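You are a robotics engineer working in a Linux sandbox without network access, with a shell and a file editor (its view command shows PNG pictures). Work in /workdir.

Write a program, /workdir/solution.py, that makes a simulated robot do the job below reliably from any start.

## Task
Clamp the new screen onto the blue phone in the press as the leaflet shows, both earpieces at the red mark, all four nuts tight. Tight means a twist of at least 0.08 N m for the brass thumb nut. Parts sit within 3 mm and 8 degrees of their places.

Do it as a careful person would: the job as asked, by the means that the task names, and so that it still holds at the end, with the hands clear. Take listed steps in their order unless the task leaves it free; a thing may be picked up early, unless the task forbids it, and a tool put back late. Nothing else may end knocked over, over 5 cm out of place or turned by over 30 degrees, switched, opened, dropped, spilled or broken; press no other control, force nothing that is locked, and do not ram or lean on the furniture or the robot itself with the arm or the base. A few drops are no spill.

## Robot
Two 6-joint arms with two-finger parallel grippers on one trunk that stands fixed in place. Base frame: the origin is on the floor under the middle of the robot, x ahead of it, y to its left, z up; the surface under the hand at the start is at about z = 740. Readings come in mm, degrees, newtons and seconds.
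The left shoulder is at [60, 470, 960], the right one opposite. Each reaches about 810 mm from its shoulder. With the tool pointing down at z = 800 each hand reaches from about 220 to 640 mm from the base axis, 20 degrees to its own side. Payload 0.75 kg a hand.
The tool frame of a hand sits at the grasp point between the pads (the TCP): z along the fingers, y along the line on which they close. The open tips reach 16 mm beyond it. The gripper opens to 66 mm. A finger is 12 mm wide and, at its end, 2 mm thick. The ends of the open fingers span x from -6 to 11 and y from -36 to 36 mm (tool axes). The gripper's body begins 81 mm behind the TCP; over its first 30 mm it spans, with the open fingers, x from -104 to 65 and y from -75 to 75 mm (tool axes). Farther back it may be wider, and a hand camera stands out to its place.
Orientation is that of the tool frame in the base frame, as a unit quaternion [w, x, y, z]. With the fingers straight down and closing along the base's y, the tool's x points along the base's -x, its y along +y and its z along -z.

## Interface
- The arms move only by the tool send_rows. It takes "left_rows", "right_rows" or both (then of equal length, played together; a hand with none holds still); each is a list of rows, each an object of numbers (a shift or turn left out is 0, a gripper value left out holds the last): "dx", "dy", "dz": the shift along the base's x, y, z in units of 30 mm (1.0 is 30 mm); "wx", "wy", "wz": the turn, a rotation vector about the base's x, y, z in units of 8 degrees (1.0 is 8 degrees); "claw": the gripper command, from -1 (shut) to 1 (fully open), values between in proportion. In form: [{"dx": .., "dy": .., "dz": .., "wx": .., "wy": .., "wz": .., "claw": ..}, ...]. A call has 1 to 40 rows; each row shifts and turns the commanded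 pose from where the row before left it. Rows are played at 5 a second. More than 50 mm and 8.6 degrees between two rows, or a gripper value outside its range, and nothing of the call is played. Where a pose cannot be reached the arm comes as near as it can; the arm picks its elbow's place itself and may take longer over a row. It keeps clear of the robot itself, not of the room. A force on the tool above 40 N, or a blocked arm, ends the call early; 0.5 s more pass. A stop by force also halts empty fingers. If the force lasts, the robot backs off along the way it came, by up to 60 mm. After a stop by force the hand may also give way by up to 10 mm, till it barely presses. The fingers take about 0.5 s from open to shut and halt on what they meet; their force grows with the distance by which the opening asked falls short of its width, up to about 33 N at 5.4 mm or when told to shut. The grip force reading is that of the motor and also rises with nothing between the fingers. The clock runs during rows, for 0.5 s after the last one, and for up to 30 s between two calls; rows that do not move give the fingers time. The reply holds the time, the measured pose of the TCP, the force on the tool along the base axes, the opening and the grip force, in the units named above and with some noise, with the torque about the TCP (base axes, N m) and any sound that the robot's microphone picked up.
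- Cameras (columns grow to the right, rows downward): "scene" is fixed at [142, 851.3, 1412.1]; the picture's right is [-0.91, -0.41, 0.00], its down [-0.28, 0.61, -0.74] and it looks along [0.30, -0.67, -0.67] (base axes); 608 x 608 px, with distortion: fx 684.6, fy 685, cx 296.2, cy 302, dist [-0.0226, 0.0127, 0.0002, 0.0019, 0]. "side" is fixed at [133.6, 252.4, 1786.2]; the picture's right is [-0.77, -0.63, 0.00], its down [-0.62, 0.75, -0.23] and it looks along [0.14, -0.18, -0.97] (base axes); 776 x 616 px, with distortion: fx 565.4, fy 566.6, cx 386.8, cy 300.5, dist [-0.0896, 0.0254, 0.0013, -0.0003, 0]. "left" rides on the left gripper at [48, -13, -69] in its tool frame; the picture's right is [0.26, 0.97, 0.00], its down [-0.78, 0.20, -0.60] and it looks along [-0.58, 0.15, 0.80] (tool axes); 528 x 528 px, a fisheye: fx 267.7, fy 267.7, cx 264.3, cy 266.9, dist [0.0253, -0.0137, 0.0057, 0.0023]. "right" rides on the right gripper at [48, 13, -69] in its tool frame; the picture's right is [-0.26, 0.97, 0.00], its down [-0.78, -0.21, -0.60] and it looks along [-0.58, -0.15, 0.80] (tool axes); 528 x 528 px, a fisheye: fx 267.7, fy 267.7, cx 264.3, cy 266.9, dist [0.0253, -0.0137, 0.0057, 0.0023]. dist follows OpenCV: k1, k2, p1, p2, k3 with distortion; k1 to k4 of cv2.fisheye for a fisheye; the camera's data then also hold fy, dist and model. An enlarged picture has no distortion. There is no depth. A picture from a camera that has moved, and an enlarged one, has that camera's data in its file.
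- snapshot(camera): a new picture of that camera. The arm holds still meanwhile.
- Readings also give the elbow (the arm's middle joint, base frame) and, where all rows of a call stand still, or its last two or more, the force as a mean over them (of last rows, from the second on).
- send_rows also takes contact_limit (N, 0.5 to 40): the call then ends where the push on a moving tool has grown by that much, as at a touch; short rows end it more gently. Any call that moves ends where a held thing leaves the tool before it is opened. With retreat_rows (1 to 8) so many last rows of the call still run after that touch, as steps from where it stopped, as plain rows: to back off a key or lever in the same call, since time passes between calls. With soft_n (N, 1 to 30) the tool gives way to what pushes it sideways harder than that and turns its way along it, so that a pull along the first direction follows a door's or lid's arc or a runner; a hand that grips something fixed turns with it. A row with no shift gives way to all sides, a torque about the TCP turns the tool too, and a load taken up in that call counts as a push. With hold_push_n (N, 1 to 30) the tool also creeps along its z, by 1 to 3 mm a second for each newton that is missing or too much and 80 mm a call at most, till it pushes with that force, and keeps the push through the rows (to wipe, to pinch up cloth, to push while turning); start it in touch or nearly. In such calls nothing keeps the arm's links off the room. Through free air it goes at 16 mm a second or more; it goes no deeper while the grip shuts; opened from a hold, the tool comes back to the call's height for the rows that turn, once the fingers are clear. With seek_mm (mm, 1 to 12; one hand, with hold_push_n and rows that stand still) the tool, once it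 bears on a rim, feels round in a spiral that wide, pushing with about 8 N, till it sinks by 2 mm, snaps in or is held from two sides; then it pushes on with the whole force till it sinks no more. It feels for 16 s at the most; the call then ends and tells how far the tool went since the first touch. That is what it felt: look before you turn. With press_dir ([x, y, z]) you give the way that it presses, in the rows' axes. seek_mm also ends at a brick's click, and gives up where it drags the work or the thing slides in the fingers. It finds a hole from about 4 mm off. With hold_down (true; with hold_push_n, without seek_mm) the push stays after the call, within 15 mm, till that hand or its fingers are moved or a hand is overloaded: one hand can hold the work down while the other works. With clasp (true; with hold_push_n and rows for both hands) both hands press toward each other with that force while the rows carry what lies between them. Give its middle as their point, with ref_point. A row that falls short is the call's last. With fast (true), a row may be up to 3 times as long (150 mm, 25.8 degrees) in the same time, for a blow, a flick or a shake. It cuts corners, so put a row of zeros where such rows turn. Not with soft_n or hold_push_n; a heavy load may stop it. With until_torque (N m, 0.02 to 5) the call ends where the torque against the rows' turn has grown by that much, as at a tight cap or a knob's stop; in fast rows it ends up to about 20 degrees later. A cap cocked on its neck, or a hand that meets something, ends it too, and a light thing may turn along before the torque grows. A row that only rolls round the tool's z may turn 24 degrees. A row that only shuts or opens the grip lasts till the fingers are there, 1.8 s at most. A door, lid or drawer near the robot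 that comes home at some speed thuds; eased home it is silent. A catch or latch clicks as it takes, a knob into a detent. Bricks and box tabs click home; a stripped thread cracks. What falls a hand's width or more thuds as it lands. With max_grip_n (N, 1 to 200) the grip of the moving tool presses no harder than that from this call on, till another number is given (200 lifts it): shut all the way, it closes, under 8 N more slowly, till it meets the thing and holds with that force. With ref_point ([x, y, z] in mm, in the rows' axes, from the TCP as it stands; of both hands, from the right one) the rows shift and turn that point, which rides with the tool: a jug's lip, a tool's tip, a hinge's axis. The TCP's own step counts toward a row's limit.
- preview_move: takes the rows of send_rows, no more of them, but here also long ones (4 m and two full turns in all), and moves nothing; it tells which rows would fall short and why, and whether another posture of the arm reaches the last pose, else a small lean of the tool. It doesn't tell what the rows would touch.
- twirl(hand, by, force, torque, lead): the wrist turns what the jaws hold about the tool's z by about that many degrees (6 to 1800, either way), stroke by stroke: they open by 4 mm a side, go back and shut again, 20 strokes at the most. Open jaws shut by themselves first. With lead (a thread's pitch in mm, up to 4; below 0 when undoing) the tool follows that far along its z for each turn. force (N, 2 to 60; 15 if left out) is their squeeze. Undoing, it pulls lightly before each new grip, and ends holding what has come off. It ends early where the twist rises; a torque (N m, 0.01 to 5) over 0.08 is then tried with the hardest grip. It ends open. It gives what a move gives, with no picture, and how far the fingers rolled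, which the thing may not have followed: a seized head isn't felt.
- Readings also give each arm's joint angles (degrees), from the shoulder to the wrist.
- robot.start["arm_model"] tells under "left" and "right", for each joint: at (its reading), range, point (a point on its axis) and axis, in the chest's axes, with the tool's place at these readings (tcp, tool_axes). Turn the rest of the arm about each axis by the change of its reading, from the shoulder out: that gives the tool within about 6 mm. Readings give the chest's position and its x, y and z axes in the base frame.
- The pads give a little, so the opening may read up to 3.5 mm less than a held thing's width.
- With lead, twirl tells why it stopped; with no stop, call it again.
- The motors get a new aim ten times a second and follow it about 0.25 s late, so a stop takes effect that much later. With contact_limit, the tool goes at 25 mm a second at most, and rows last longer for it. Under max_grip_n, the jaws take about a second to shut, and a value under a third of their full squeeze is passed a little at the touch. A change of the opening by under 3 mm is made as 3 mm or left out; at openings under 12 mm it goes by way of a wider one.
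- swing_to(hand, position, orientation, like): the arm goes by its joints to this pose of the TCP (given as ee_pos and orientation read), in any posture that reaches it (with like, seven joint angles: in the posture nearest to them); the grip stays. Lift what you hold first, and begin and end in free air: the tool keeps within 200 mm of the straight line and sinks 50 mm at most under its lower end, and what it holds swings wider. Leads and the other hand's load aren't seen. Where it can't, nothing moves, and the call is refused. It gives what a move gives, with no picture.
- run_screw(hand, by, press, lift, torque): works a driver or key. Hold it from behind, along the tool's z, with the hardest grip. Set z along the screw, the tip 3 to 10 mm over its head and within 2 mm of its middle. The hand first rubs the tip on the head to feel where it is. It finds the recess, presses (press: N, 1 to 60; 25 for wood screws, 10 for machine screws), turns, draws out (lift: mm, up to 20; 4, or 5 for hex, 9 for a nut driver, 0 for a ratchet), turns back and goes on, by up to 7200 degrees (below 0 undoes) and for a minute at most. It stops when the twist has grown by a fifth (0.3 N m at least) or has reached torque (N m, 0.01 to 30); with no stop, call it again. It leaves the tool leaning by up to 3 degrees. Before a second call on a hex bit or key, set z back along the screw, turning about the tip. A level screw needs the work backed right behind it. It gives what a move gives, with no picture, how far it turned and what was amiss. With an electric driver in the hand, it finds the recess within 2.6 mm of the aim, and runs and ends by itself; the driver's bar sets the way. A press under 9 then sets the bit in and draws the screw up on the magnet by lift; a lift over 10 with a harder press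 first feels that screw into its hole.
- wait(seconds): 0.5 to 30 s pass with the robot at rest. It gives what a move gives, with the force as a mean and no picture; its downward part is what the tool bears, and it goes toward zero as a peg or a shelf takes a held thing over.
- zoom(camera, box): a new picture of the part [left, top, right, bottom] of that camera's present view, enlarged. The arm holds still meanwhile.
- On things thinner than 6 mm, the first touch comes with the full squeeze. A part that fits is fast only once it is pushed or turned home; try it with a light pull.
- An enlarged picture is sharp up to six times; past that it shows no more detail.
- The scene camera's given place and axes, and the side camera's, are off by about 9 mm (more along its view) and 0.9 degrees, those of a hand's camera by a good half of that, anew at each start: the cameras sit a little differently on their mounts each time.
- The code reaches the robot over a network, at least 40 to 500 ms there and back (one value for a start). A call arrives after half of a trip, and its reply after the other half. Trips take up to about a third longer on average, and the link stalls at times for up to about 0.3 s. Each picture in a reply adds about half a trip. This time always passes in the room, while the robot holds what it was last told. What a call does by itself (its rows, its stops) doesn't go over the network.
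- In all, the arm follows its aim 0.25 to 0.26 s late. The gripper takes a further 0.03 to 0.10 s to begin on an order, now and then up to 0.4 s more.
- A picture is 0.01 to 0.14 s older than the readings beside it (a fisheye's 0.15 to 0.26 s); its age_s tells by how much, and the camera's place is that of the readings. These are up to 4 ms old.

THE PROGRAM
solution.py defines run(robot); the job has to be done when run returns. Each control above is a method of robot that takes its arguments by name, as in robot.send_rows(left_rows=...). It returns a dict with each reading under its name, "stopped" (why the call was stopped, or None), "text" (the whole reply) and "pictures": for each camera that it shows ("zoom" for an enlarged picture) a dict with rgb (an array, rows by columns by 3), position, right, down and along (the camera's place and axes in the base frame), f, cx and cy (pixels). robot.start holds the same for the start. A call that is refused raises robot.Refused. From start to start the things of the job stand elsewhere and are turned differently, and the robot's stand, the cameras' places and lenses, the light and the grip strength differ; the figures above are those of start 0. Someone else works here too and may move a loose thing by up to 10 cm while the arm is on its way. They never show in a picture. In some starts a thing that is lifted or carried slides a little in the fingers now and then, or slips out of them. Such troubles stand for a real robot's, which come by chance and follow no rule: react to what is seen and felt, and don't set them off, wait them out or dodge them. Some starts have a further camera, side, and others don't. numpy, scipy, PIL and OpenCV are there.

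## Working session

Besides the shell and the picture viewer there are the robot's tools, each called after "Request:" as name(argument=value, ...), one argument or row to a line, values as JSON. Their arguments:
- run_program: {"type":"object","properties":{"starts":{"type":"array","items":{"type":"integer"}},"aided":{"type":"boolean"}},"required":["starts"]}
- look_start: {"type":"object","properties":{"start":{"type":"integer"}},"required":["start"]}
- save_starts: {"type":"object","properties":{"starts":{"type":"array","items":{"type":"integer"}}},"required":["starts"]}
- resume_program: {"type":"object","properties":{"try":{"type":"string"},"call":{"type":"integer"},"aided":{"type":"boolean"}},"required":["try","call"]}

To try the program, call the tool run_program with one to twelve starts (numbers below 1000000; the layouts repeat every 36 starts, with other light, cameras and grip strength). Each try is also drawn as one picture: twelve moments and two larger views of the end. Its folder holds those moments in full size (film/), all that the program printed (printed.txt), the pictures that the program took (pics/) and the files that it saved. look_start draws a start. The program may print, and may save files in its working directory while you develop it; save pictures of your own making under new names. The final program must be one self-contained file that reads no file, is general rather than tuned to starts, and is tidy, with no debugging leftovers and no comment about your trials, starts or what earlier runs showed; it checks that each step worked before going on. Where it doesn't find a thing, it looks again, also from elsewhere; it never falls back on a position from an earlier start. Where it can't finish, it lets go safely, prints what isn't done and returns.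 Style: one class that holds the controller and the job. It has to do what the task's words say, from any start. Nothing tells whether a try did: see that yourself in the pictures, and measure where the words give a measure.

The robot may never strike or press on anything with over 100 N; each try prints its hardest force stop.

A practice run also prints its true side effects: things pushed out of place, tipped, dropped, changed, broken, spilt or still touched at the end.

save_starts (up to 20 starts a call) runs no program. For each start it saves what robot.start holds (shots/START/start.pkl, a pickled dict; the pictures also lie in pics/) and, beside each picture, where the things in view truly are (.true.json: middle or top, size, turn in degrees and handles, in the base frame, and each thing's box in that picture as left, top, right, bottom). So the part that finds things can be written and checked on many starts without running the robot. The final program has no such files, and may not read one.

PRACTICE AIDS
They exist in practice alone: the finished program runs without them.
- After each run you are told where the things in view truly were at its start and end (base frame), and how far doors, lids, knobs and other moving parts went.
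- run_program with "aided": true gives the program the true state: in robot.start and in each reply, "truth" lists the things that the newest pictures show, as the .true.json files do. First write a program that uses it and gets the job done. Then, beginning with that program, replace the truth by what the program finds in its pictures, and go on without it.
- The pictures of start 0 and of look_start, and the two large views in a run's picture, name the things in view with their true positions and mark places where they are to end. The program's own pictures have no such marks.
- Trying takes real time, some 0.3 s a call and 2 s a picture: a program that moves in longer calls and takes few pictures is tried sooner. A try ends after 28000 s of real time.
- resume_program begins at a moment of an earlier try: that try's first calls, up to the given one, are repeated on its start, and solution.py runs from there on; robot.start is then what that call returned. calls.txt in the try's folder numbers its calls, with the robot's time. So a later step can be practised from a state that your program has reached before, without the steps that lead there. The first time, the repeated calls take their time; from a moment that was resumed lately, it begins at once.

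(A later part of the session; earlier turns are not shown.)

```bash
cd /workdir; wc -l src/*.py; cat src/a_head.py
```

```text
  582 src/a_head.py
  206 src/b_control.py
  122 src/c_look.py
   52 src/d_find.py
  155 src/e_plan.py
  219 src/f_handle.py
  176 src/g_job.py
 1512 total
"""Clamp a new screen onto a phone in a screen press, with two arms and their hand cameras.

Lengths are in mm and angles in degrees; poses are 4 x 4 matrices in the base frame unless
said otherwise. A part's frame lies in the middle of its underside, the press's in the middle
of its top face, with x toward the red mark.
"""
from contextlib import suppress
from functools import cache, partial
from itertools import islice, pairwise, product, takewhile

import cv2
import numpy as np
from scipy.optimize import least_squares
from scipy.spatial import ConvexHull
from scipy.spatial.transform import Rotation


class Trouble(Exception):
    """A step has not worked."""


class Record:
    """A bundle of named values."""

    def __init__(self, **values):
        self.__dict__.update(values)


# ---------------------------------------------------------------------- rigid motions

def turn(x=0.0, y=0.0, z=0.0):
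    """The pose that turns by this rotation vector."""
    pose = np.eye(4)
    pose[:3, :3] = cv2.Rodrigues(np.radians([x, y, z]))[0]
    return pose


def shift(x=0.0, y=0.0, z=0.0):
    pose = np.eye(4)
    pose[:3, 3] = x, y, z
    return pose


def inv(pose):
    back = np.eye(4)
    back[:3, :3] = pose[:3, :3].T
    back[:3, 3] = -pose[:3, :3].T @ pose[:3, 3]
    return back


def carry(pose, points):
    return np.asarray(points, float) @ pose[:3, :3].T + pose[:3, 3]


def twist(pose):
    """Shift and rotation vector of a pose."""
    return np.r_[pose[:3, 3], Rotation.from_matrix(pose[:3, :3]).as_rotvec(degrees=True)]


def untwist(vector):
    return shift(*vector[:3]) @ turn(*vector[3:])


def gap(start, end):
    """Shift and turn along the base axes that take one pose to another."""
    return np.r_[end[:3, 3] - start[:3, 3], twist(end @ inv(start))[3:]]


def unit(vector):
    return vector / np.maximum(np.linalg.norm(vector, axis=-1, keepdims=True), 1e-9)


def heading(pose):
    return np.degrees(np.arctan2(pose[1, 0], pose[0, 0]))


def tilt(pose):
    return np.degrees(np.arccos(np.clip(pose[2, 2], -1, 1)))


def level(x, y, z, yaw=0.0):
    return shift(x, y, z) @ turn(z=yaw)


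def apart(a, b):
    """Distance between two poses, seen from above."""
    return np.hypot(*(a[:2, 3] - b[:2, 3]))


def wrap(angle, period=360):
    return (angle + period / 2) % period - period / 2


# ---------------------------------------------------------------------- shapes

# Tints weigh the four channels of a balanced image: red, green, blue and brass.
BRIGHT = np.array([1.0, 1, 1, 0]) / 3
DARK = -BRIGHT
STEEL = BRIGHT.copy()
RED = np.array([1.0, -1, 0, 0])
GREEN = np.array([-0.5, 1, -0.5, 0])
BLUE = np.array([-1.0, 0, 1, 0])
WARM = -BLUE
YELLOW = np.array([0.5, 0.5, -1, 0])
SILVER = 0.6 * BRIGHT + BLUE
BRASS = np.array([0.0, 0, 0, 1])


def rect(hx, hy, radius=0.0, at=(0, 0)):
    if not radius:
        return np.array([(hx, hy), (-hx, hy), (-hx, -hy), (hx, -hy)], float) + at
    arc = np.radians(np.linspace(0, 90, 6))
    return np.vstack([corner + radius * np.c_[np.cos(arc + k * np.pi / 2), np.sin(arc + k * np.pi / 2)]
                      for k, corner in enumerate(rect(hx - radius, hy - radius))]) + at


def box(x0, x1, y0, y1):
    return rect((x1 - x0) / 2, (y1 - y0) / 2, at=((x0 + x1) / 2, (y0 + y1) / 2))


def disc(radius, at=(0, 0), count=20):
    arc = np.arange(count) * 2 * np.pi / count
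    return radius * np.c_[np.cos(arc), np.sin(arc)] + at


def layers(*rings):
    return np.vstack([np.c_[ring, np.full(len(ring), z)] for ring, z in rings])


def prism(ring, bottom, top):
    return layers((ring, bottom), (ring, top))


def solid(points, tint=None, weight=1.0, floor=-1e9, step=2.0, opaque=True, glossy=False):
    """A convex body. It stands out by its tint, or by darkness too if glossy; its outline counts above floor."""
    hull = ConvexHull(points)
    edges = [(*np.delete(face, k), f, g) for f, face in enumerate(hull.simplices)
             for k, g in enumerate(hull.neighbors[f]) if f < g]
    return Record(points=points, middle=points.mean(0), faces=hull.equations, edges=np.array(edges),
                  planes=np.unique(hull.equations.round(6), axis=0),
                  tint=tint, weight=weight, floor=floor, step=step, opaque=opaque, glossy=glossy)


def mark(ring, z, tint, weight=1.0, step=2.0):
    """A patch of colour or the mouth of a hole."""
    return solid(prism(ring, z, z + 0.02), tint, weight, step=step, opaque=False)


def silhouette(body, eye):
    """Points on a body's outline as seen from eye, with the directions along it and out of it."""
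    front = body.faces[:, :3] @ eye + body.faces[:, 3] > 0
    edges = body.edges[front[body.edges[:, 2]] != front[body.edges[:, 3]]]
    a, b = body.points[edges[:, 0]], body.points[edges[:, 1]]
    ends = np.cumsum(np.linalg.norm(b - a, axis=1))
    run = np.arange(body.step / 2, ends[-1] if len(ends) else 0, body.step)
    k = np.searchsorted(ends, run)
    along = unit(b - a)[k]
    points = b[k] - along * (ends[k] - run)[:, None]
    out = unit(np.cross(along, points - eye))
    out *= np.sign(((points - body.middle) * out).sum(1))[:, None]
    keep = points[:, 2] > body.floor
    return points[keep], along[keep], out[keep]


def pierced(body, eye, points, reach=1.0):
    """Which sight lines from eye to the points meet the body."""
    start = body.planes[:, :3] @ eye + body.planes[:, 3]
    rate = (points - eye) @ body.planes[:, :3].T
    share = -start / np.where(np.abs(rate) < 1e-9, 1e-9, rate)
    enter = np.where(rate < 0, share, 0).max(1)
    leave = np.where(rate >= 0, share, reach).min(1)
    return enter < np.minimum(leave, reach)


def outline(shape, pose, others=()):
    """The visible outline of a shape at a pose in the camera's frame, among other shapes."""
    eye = inv(pose)[:3, 3]
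    parts = [(k, *silhouette(body, eye)) for k, body in enumerate(shape) if body.tint is not None]
    owner = np.concatenate([np.full(len(part[1]), part[0]) for part in parts])
    points, along, out = (np.vstack([part[i] for part in parts]) for i in (1, 2, 3))
    hidden = np.zeros(len(points), bool)
    for k, body in enumerate(shape):
        if body.opaque:
            hit = pierced(body, eye, points + 0.05 * out, 0.998)
            alike = np.array([other.tint is body.tint for other in shape])[owner] & (owner != k)
            for side in (0.05, 1.0) if alike.any() else ():
                hit |= alike & pierced(body, eye, points + side * out, 9.0)
            hidden |= hit & (owner != k)
    for other, where in others:
        across = inv(where) @ pose
        for body, side in product(other, (-1.0, 1.5)):
            if body.opaque:
                hidden |= pierced(body, carry(across, eye), carry(across, points + side * out), 0.995)
    owner = owner[~hidden]
    tints = np.array([np.zeros(4) if body.tint is None else body.tint for body in shape])
    return Record(points=points[~hidden], along=along[~hidden], out=out[~hidden], owner=owner,
                  tint=tints[owner], weight=np.array([body.weight for body in shape])[owner],
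                  glossy=np.array([body.glossy for body in shape])[owner])


# ---------------------------------------------------------------------- pictures

SPANS = 9, 6, 4, 3, 2, 1.2, 0.8, 0.6


def project(pic, points):
    """Pixels of points in the camera's frame, for a fisheye picture or an enlarged one."""
    x, y, z = np.moveaxis(points, -1, 0)
    if pic.get('model') == 'fisheye':
        radius = np.hypot(x, y)
        angle = np.arctan2(radius, z)
        gain = angle * np.polyval(np.r_[pic['dist'][::-1], 1], angle * angle) / np.maximum(radius, 1e-9)
    else:
        gain = 1 / np.maximum(z, 1e-3)
    return np.stack([pic['cx'] + pic['f'] * gain * x, pic['cy'] + pic.get('fy', pic['f']) * gain * y], -1) - 0.5


def in_picture(pic, pixels, margin=4):
    rows, columns = pic['rgb'].shape[:2]
    inside = ((pixels > margin) & (pixels < [columns - 1 - margin, rows - 1 - margin])).all(-1)
    if pic.get('model') == 'fisheye':
        inside &= np.hypot(pixels[..., 0] - pic['cx'], pixels[..., 1] - pic['cy']) < 1.1 * pic['f'] - margin
    return inside


def sample(image, pixels):
    pixels = np.clip(pixels, -9, 9999).astype(np.float32)
    return cv2.remap(image, pixels[..., 0], pixels[..., 1], cv2.INTER_LINEAR, borderMode=cv2.BORDER_REPLICATE)


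def colour_cast(pic):
    """The tint that a camera gives the grey table."""
    colours = pic['rgb'][20:200, 100:430].reshape(-1, 3).astype(float)
    bright = colours.mean(1)
    grey = (bright > 0.8 * np.percentile(bright, 60)) & (np.ptp(colours, axis=1) < 0.22 * bright) & (bright < 235)
    cast = np.median(colours[grey], 0) if grey.sum() > 100 else np.ones(3)
    return cast / cast.mean()


def balance(pic, cast):
    """Add the picture's image, in which the table is about 1 in every colour; brass is yellow or glints."""
    image = cv2.GaussianBlur(pic['rgb'].astype(np.float32), (0, 0), 0.7) / np.float32(cast)
    image /= max(np.percentile(image[::4, ::4].mean(2), 75), 60)
    pic['image'] = np.dstack([image, np.maximum(image @ np.float32(YELLOW[:3]), image.mean(2) - 0.85)])
    return pic


def find_edges(pic, rim, pose, span):
    """For each point of an outline, the nearest edge of the right tint within span."""
    def pixels(points):
        return project(pic, carry(pose, points))

    centre = pixels(rim.points)
    slope = np.stack([pixels(rim.points + 0.01 * axis) - centre for axis in np.eye(3)], -1) / 0.01
    tangent = unit(np.einsum('nij,nj->ni', slope, rim.along))
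    normal = tangent[:, ::-1] * [1, -1]
    lever = np.einsum('ni,nij->nj', normal, slope)
    scale = (lever * rim.out).sum(1)
    normal, lever, scale = normal * np.sign(scale)[:, None], lever * np.sign(scale)[:, None], np.abs(scale)
    reach = np.clip(span * scale, 2.0, 45.0)[:, None]
    run = np.arange(-np.ceil(reach.max()) - 2, np.ceil(reach.max()) + 2.1, 0.5)
    line = centre[:, None] + normal[:, None] * run[:, None]
    profile = sum(sample(pic['image'], line + side * tangent[:, None]) for side in (-1, 0, 1)) / 3
    change = np.pad(profile[:, :-4] - profile[:, 4:], ((0, 0), (2, 2), (0, 0)))
    fall = np.maximum(np.einsum('nsc,nc->ns', change, rim.tint), 0.7 * rim.glossy[:, None] * (change @ DARK))
    peak = (fall >= np.roll(fall, 1, 1)) & (fall > np.roll(fall, -1, 1)) & in_picture(pic, line)
    merit = fall * peak * (1 - 0.7 * (run / reach) ** 2) * (np.abs(run) <= reach)
    n, k = np.arange(len(merit)), np.clip(merit.argmax(1), 3, len(run) - 4)
    before, top, after = fall[n, k - 1], fall[n, k], fall[n, k + 1]
    miss = run[k] + 0.25 * np.clip((before - after) / np.minimum(before - 2 * top + after, -1e-6), -1, 1)
    seen = in_picture(pic, centre)
    strength = np.clip((merit[n, k] - 0.02) / 0.08, 0, 1) * seen
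    return miss, np.c_[lever, np.radians(np.cross(rim.points, lever))], scale, strength, seen


def fit(pics, shape, guess, spread, others=(), spans=SPANS[3:]):
    """Fit a shape's outline to pictures from one place; poses are in the camera's frame.

    spread is how far the guess may be off, along and about the shape's axes.
    """
    prior = np.diag(1 / np.square(spread, dtype=float))
    pose = guess
    for span in spans:
        rim = outline(shape, pose, others)
        if len(rim.points) < 8:
            return Record(pose=guess, info=prior, hits=0.0, share=0.0)
        miss, rows, scale, strength, seen = map(
            np.concatenate, zip(*(find_edges(pic, rim, pose, span) for pic in pics)))
        base = strength * np.tile(rim.weight, len(pics)) / (0.25 + (0.25 * scale) ** 2)
        away, step = twist(inv(guess) @ pose), np.zeros(6)
        for width in (1.0, 0.7, 0.5, 0.35, 0.35):
            weight = base / (1 + ((miss - rows @ step) / np.maximum(width * span * scale, 0.5)) ** 2) ** 2
            info = (rows.T * weight) @ rows + prior
            step = np.linalg.solve(info, (rows.T * weight) @ miss - prior @ away)
        pose = pose @ untwist(step)
    hits = (strength * (np.abs(miss - rows @ step) < np.maximum(0.9, 0.5 * scale))).sum()
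    return Record(pose=pose, info=info, hits=hits / len(pics), share=hits / max(seen.sum(), 1))


def top_view(pic, camera, points):
    """The picture's colours at a grid of points in the base frame; blank where it does not show them."""
    pixels = project(pic, carry(inv(camera), points))
    return sample(pic['image'], pixels) * in_picture(pic, pixels)[..., None]


def coloured(image, colour):
    """Where an image lies within a colour's ranges of hue, saturation and value."""
    hsv = cv2.cvtColor(image[..., :3].copy(), cv2.COLOR_RGB2HSV)
    hsv[..., 0] = (hsv[..., 0] + 60) % 360 - 60
    return cv2.inRange(hsv, *np.array(colour, float).T) > 0


def search(pic, camera, kind, rest, step):
    """Poses at the height rest where outline and colours of a kind of thing show, the best first."""
    run = np.arange(-290, 290, step)
    grid = np.stack(np.broadcast_arrays(camera[0, 3] + run[:, None], camera[1, 3] + run, rest + kind.height), -1)
    image, rim = top_view(pic, camera, grid), outline(kind.shape, shift(z=5000) @ DOWN)
    keep = np.flatnonzero(np.abs(rim.points[:, 2] - kind.height) < 1.5)
    keep = keep[::max(1, len(keep) // 50)]
    radius = np.linalg.norm(rim.points[keep, :2], axis=1).max()
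    margin = int(radius / step) + 2

    @cache
    def edges(tint, way):
        grey = image @ np.float32(tint)
        slope = np.dstack([cv2.Sobel(grey, -1, 0, 1), cv2.Sobel(grey, -1, 1, 0)]) / 4
        fall = -slope @ np.float32([np.cos(way * np.pi / 8), np.sin(way * np.pi / 8)])
        strength = np.clip((fall - 0.02) / 0.1, 0, 1) * (fall > 0.88 * np.linalg.norm(slope, axis=2))
        return np.pad(cv2.dilate(strength, np.ones((3, 3))), margin)

    def mean_at(maps, points, yaw):
        cells = np.rint(points[:, :2] @ turn(z=-yaw)[:2, :2] / step).astype(int) + margin
        return sum(part[i:i + len(run), j:j + len(run)] for part, (i, j) in zip(maps, cells)) / len(cells)

    patches = [(np.pad(np.float32(coloured(image, colour)), margin), points) for colour, points in kind.patches]
    yaws = np.arange(0, max(kind.symmetry, 1), np.degrees(1.5 * step / radius))
    best, best_yaw = np.zeros((2, len(run), len(run)), np.float32)
    for yaw in yaws:
        ways = np.rint((np.degrees(np.arctan2(rim.out[keep, 1], rim.out[keep, 0])) + yaw) / 22.5) % 16
        score = mean_at(map(edges, map(tuple, rim.tint[keep]), ways), rim.points[keep], yaw)
        for patch, points in patches:
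            score *= np.minimum(1, 1.4 * mean_at([patch] * len(points), points, yaw))
        best_yaw[score > best], best = yaw, np.maximum(best, score)
    best, found = cv2.GaussianBlur(best, (0, 0), 0.8), []
    while best.max() > 0.4 and len(found) < kind.count + 2:
        i, j = np.unravel_index(best.argmax(), best.shape)
        found.append((best[i, j], level(*grid[i, j, :2], rest, best_yaw[i, j])))
        cv2.circle(best, (int(j), int(i)), int(20 / step), 0, -1)
    return found


# ---------------------------------------------------------------------- the robot

SIDE = {'left': -1, 'right': 1}
SHOULDER = {'left': np.array([60, 470, 960.0]), 'right': np.array([60, -470, 960.0])}
MOUNT = {'left': shift(47.8, -12.7, -69.05) @ turn(-31.12, -23.97, 72.44),
         'right': shift(47.8, 12.7, -69.05) @ turn(-25.67, -33.37, 100.83)}
BEAM_FRONT, BEAM_TOP = 174.0, 852.0
UPPER_ARM, FOREARM, HAND = np.array([59.55, 0, 300]), 300.0, 199.8
LOWEST = np.array([-120, -60, 27, -120, 12, -171.0])
HIGHEST = np.array([120, 70, 170, 120, 122, 171.0])
FRICTION = np.array([0.24, 0.2, 0.15, 0.2, 0.2, 0.25])
JOINT_SETS = sorted(map(np.array, list(product((False, True), repeat=6))[1:]), key=lambda free: free @ [5, 4, 6, 1, 1, 1])
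POSTURE = np.array([1, 1, 0.5, 1.5, 1, 0.5])
DOWN = turn(y=180)
SIGHT = unit(np.array([-0.1, 0, 1]))
TIP = 16.0
TIPS = shift(3.25, 0, TIP)
WIDEST = 66.0
STROKE = 160.0


def chain(side, joints):
    """The tool's pose at these joint angles, and its rates of shift and turn for each joint."""
    sign, shoulder = SIDE[side], SHOULDER[side]
    waist = turn(z=sign * joints[0])[:3, :3]
    upper = waist @ turn(y=joints[1])[:3, :3]
    fore = upper @ turn(y=joints[2])[:3, :3]
    rolled = fore @ turn(z=sign * joints[3])[:3, :3]
    pose = np.eye(4)
    pose[:3, :3] = rolled @ (turn(y=joints[4]) @ turn(z=sign * joints[5]))[:3, :3]
    elbow = shoulder + upper @ UPPER_ARM
    wrist = elbow + FOREARM * fore[:, 2]
    pose[:3, 3] = wrist + HAND * pose[:3, 2]
    axes = np.array([sign * waist[:, 2], waist[:, 1], waist[:, 1], sign * fore[:, 2], rolled[:, 1],
                     sign * pose[:3, 2]])
    levers = pose[:3, 3] - [shoulder, shoulder, elbow, wrist, wrist, wrist]
    return pose, np.vstack([np.radians(np.cross(axes, levers)).T, axes.T])


def joints_for(side, pose):
    """Joint angles for a pose of the tool; an elbow angle of 0 says that it is out of reach."""
    wrist = pose[:3, 3] - HAND * pose[:3, 2] - SHOULDER[side]
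    upper, span = np.linalg.norm(UPPER_ARM), np.linalg.norm(wrist)
    if span > upper + FOREARM - 0.01:
        return np.zeros(6)
    crank = np.arctan2(UPPER_ARM[0], UPPER_ARM[2])
    waist, shoulder, elbow = np.degrees([
        np.arctan2(wrist[1], wrist[0]),
        np.arccos(wrist[2] / span) - np.arccos((upper ** 2 + span ** 2 - FOREARM ** 2) / (2 * upper * span)) - crank,
        np.pi - np.arccos((upper ** 2 + FOREARM ** 2 - span ** 2) / (2 * upper * FOREARM)) + crank])
    rest = inv(turn(z=waist) @ turn(y=shoulder + elbow)) @ pose
    swivel, pitch, roll = np.degrees([np.arctan2(rest[1, 2], rest[0, 2]), np.arccos(np.clip(rest[2, 2], -1, 1)),
                                      np.arctan2(rest[2, 1], -rest[2, 0])])
    return np.array([SIDE[side] * waist, shoulder, elbow, SIDE[side] * swivel, pitch, SIDE[side] * roll])


def pointing(direction, yaw=0.0):
    """The tool's orientation when it leans from straight down, turned by yaw, to this direction."""
    axis = np.cross([0, 0, -1], unit(direction))
    return turn(*unit(axis) * np.degrees(np.arccos(-unit(direction)[2]))) @ turn(z=yaw) @ DOWN


def grip_at(x, y, z, yaw=0.0, lean=0.0, bank=0.0):
    """The tool's pose that has the point between its fingertips at x, y, z."""
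    return level(x, y, z, yaw) @ turn(x=bank) @ turn(y=lean) @ DOWN @ inv(TIPS)


def finger(opening, sign):
    """A finger's cross sections in the tool's frame."""
    return [(box(x0, x1, inner + opening / 2, outer + opening / 2) * [1, sign], z)
            for x0, x1, inner, outer, z in ((-2, 8.5, 0, 2, TIP), (-29, 31, 4, 28, -48), (-31, 31, 5, 29, -64))]


@cache
def hand_points(opening):
    """Points all over the lower side of the fingers, the gripper's body and the camera."""
    points = []
    for sign in (-1, 1):
        for (a, za), (b, zb) in pairwise(finger(opening, sign)):
            for share in np.linspace(0, 1, int((za - zb) / 3) + 2):
                ring, part = a + share * (b - a), np.linspace(0, 1, 10, endpoint=False)[:, None, None]
                ring = (ring + part * (np.roll(ring, 1, 0) - ring)).reshape(-1, 2)
                points.append(layers((ring, za + share * (zb - za))))
    for x0, x1, width, z in ((-37, 37, 76, -73), (37, 68, 25, -66), (-104, -37, 28, -90)):
        points.append(layers((np.array(list(product(np.linspace(x0, x1, 12), np.linspace(-width, width, 21)))), z)))
    return np.vstack(points)


# ---------------------------------------------------------------------- the job's things

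TABLE = 740.0
PRESS_TOP = TABLE + 13.7
RAIL_TOP = TABLE + 12.5
CORNERS = [(1, -1), (1, 1), (-1, -1), (-1, 1)]
PEG, PEG_TOP = np.array([70, 37.5]), 13.5
POST, POST_TOP = np.array([30, 44.0]), 51.6
THREAD_START, THREAD_END, PITCH = 48.0, 42.0, 1.0
TEETH, TIGHT = 36, 0.08
FLAT = rect(61.5, 29, 8.3)
GYRATION = 80.0


def flat(thickness, tint, *marks):
    return [solid(prism(FLAT, 0, thickness), tint, floor=thickness - 0.5), *marks]


def kind(name, count, height, width, symmetry, shape, patches, rest=TABLE):
    """A sort of thing: the jaws span its width, its symmetry is the turn that leaves it the same,
    and its patches are colours, each with points on its top that have it."""
    return Record(**locals())


BLACK = (-60, 300), (0, 0.5), (0.05, 0.62)
GREY = (-60, 300), (0, 0.22), (0.6, 9)
LIGHT = (-60, 300), (0, 1), (0.45, 9)
SCARLET = (-20, 13), (0.4, 1), (0.4, 9)
ORANGE = (12, 40), (0.5, 1), (0.4, 9)
GOLD = (36, 70), (0.25, 1), (0.4, 9)
GRASS = (100, 170), (0.25, 1), (0.4, 9)
NAVY = (195, 240), (0.12, 1), (0.3, 9)
BARE = (-60, 300), (0, 0.07), (0.55, 1.35)
BORDER, MIDDLE = rect(59.5, 27, 6.3)[::2], disc(1, count=8) * [36, 18]

PRESS = kind('press', 1, 0, 6, 360, [
    solid(layers((rect(87, 67, 4), 0), (rect(88, 68, 5), -1), (rect(88, 68, 5), -12)), DARK, floor=-2, step=3),
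    mark(rect(6, 12, 2, (78, 0)), 0.2, RED),
    *(solid(layers((rect(3, 3, at=PEG * c), PEG_TOP), (rect(4, 4, at=PEG * c), PEG_TOP - 1)), STEEL, 0.5, step=1)
      for c in CORNERS),
    *(solid(layers((disc(2, POST * c), POST_TOP), (disc(3, POST * c), POST_TOP - 1), (disc(3, POST * c), 0)),
            STEEL, 0.5, floor=32, step=1) for c in CORNERS)],
    [(BLACK, np.vstack([rect(78, 58), rect(10, 58)])), (SCARLET, rect(1, 5, at=(78, 0)))], PRESS_TOP)
STOP = kind('corner stop', 4, 24, 30, 360, [
    *(solid(prism(ring, 0, 24), WARM, floor=5, step=1)
      for ring in (rect(7.9, 7.9), box(0, 21.9, -0.9, 7.9), box(-0.9, 7.9, 0, 21.9))),
    mark(rect(4.35, 4.35), 24, BLUE, 0.5, step=1)],
    [(ORANGE, np.array([(12, 3.5), (18, 3.5), (3.5, 12), (3.5, 18)]))])
BAR = kind('clamp bar', 2, 10, 20, 180, [
    solid(prism(rect(56, 10, 3), 0, 10), RED, floor=3),
    *(mark(disc(3.75, (end, 0)), 10, -RED, step=1) for end in (-44, 44))],
    [(SCARLET, np.vstack([rect(32, 5), rect(10, 5)]))])
NUT = kind('thumb nut', 4, 14, 23.5, 0, [
    solid(prism(disc(11.7, count=36), 0, 14), BRASS, floor=4, step=1),
    mark(disc(3.1), 14, DARK, step=0.7)],
    [(LIGHT, disc(8, count=8))])
GREEN_PAD = kind('green pad', 1, 3, 58, 180, flat(3, GREEN), [(GRASS, MIDDLE)], RAIL_TOP)
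PHONE = kind('phone', 1, 8, 58, 360, flat(8, BLUE, mark(box(8, 18, -21, 21), 7.6, RED, 0.2)),
             [(NAVY, BORDER), (GREY, rect(15, 15, at=(-20, 0)))], RAIL_TOP)
BEZEL = kind('bezel', 1, 2, 58, 180, flat(2, BRIGHT, mark(rect(52, 24, 2), 2, DARK, 0.3)), [(GREY, BORDER)], RAIL_TOP)
SCREEN = kind('screen', 1, 3, 58, 360, flat(3, BRIGHT, mark(box(-50.7, 43, -26, 26), 3, DARK, 0.5),
                                            mark(rect(1.7, 9, 1.5, (54, 0)), 3, DARK, 0.5, step=1)),
              [(BLACK, MIDDLE), (GREY, rect(56, 18))], RAIL_TOP)
YELLOW_PAD = kind('yellow pad', 1, 6, 58, 180, flat(6, YELLOW), [(GOLD, MIDDLE)], RAIL_TOP)
PLATE = kind('pressure plate', 1, 10, 58, 180,
             [solid(layers((rect(60.8, 28.3, 7.6), 10), (FLAT, 9.3), (FLAT, 0)), SILVER, floor=9, glossy=True)],
             [(GREY, MIDDLE)], RAIL_TOP)
FLATS = [GREEN_PAD, PHONE, BEZEL, SCREEN, YELLOW_PAD, PLATE]
PARTS = [STOP, BAR, NUT, GREEN_PAD, YELLOW_PAD, PHONE, SCREEN, BEZEL, PLATE]
TRAY = kind('tray', 6, 0, 0, 180, [solid(prism(rect(80, 42), -12.5, -8)),
                                   *(solid(prism(rect(8, 42, at=(x, 0)), -8, 0)) for x in (-52, 52))], [], RAIL_TOP)
CELL = 5.0
GRID = np.stack(np.broadcast_arrays(np.arange(0, 800, CELL)[:, None], np.arange(-600, 600, CELL), TABLE), -1)


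def footprint(kind, pose, margin=0.0):
    """The cells of the table's grid that a thing covers, with a margin round it."""
    points = carry(pose, np.vstack([body.points for body in kind.shape]))[:, None, :2] + disc(margin, count=8)
    cells = (points.reshape(-1, 2) - GRID[0, 0, :2])[:, ::-1] / CELL
    return cv2.fillConvexPoly(np.zeros(GRID.shape[:2], np.uint8), cv2.convexHull(np.int32(16 * cells)), 1, shift=4) > 0


def covered(things, margin=0.0):
    return np.any([footprint(thing.kind, thing.pose, margin) for thing in things], axis=0)


def places(kind):
    """Where things of a kind are let go, in the press's frame; each place is a list of equally good poses."""
    if kind is STOP:
        return [[level(*PEG * corner, 0, yaw)] for corner, yaw in zip(CORNERS, (90, 180, 0, -90))]
    below = list(takewhile(lambda other: other is not kind, [*FLATS, BAR]))
    height = THREAD_START if kind is NUT else max(3, sum(other.height for other in below) - (len(below) > 1))
    spots = POST * CORNERS if kind is NUT else [(POST[0], 0), (-POST[0], 0)] if kind is BAR else [(0, 0)]
    return [[level(*spot, height, yaw) for yaw in range(90 * (kind is BAR), 360, kind.symmetry or 60)] for spot in spots]


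def grips(kind):
    """The ways to hold a kind of thing: the tool's pose in its frame, its lean, the tips' height and a cost.

    The press is held by a post, a nut on the tool's axis, and a flat part
    best where the fingers pass between the posts.
    """
    found = []
    for lean in range(-42, 43, 7):
        if kind is PRESS:
            ways = [(*post, 3, yaw) for post, yaw in product(POST * CORNERS, range(0, 360, 45))]
        elif kind is STOP:
            ways = [(3.5, 7, 7, 0), (3.5, 7, 7, 180), (7, 3.5, 7, 90), (7, 3.5, 7, 270)]
        elif kind is NUT:
            ways = [(*spot, 3, 30 * k) for k, spot in enumerate(disc(-TIPS[0, 3], count=12))]
        elif kind is BAR:
            ways = product([0], [0], [2], (0, 180))
        else:
            x, y, z = carry(places(kind)[0][0] @ grip_at(0, 0, 1, 0, lean), hand_points(WIDEST)).T
            low, deep = x[(z < POST_TOP) & (np.abs(np.abs(y) - POST[1]) < 4)], max(kind.height - 9.5, -6.5)
            ways = [(x * np.cos(np.radians(yaw)), 0, z, yaw) for x, z, yaw in
                    product((-28, -14, 0, 14, 28, -(low.min() + low.max()) / 2), {deep, max(deep, 0)}, (0, 180))]
        for (x, y, z, yaw), bank in product(ways, (0, -10, 10) if kind is BAR else [0]):
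            lift = 5 * abs(np.sin(np.radians(lean))) + 0.2 * abs(bank)
            found.append(Record(pose=grip_at(x, y, z + lift, yaw, lean, bank), lean=np.hypot(lean, bank), tips=z,
                                point=np.array([x, y, 0]), style=(z, yaw, lean, bank),
                                cost=abs(lean) + 3 * abs(bank) + 0.4 * abs(x) + 3 * max(0, z - kind.height + 8.5)))
    return found


def upright(kind):
    return {(n, k): grip.cost for n in (0, 1) for k, grip in enumerate(kind.grips) if not grip.lean}


def tow(pose, hitch, pull):
    """The poses that the press slides through when it is pulled at a point."""
    path, count = [pose], int(np.linalg.norm(pull) / 8) + 1
    for _ in range(count):
        arm, step = path[-1][:3, :3] @ hitch, np.r_[pull, 0] / count
        swing = np.degrees((arm[0] * step[1] - arm[1] * step[0]) / (arm @ arm + GYRATION ** 2))
        path.append(level(*path[-1][:3, 3] + arm + step, heading(path[-1]) + swing) @ shift(*-hitch))
    return path


for part in PRESS, *PARTS:
    part.grips = grips(part)
```

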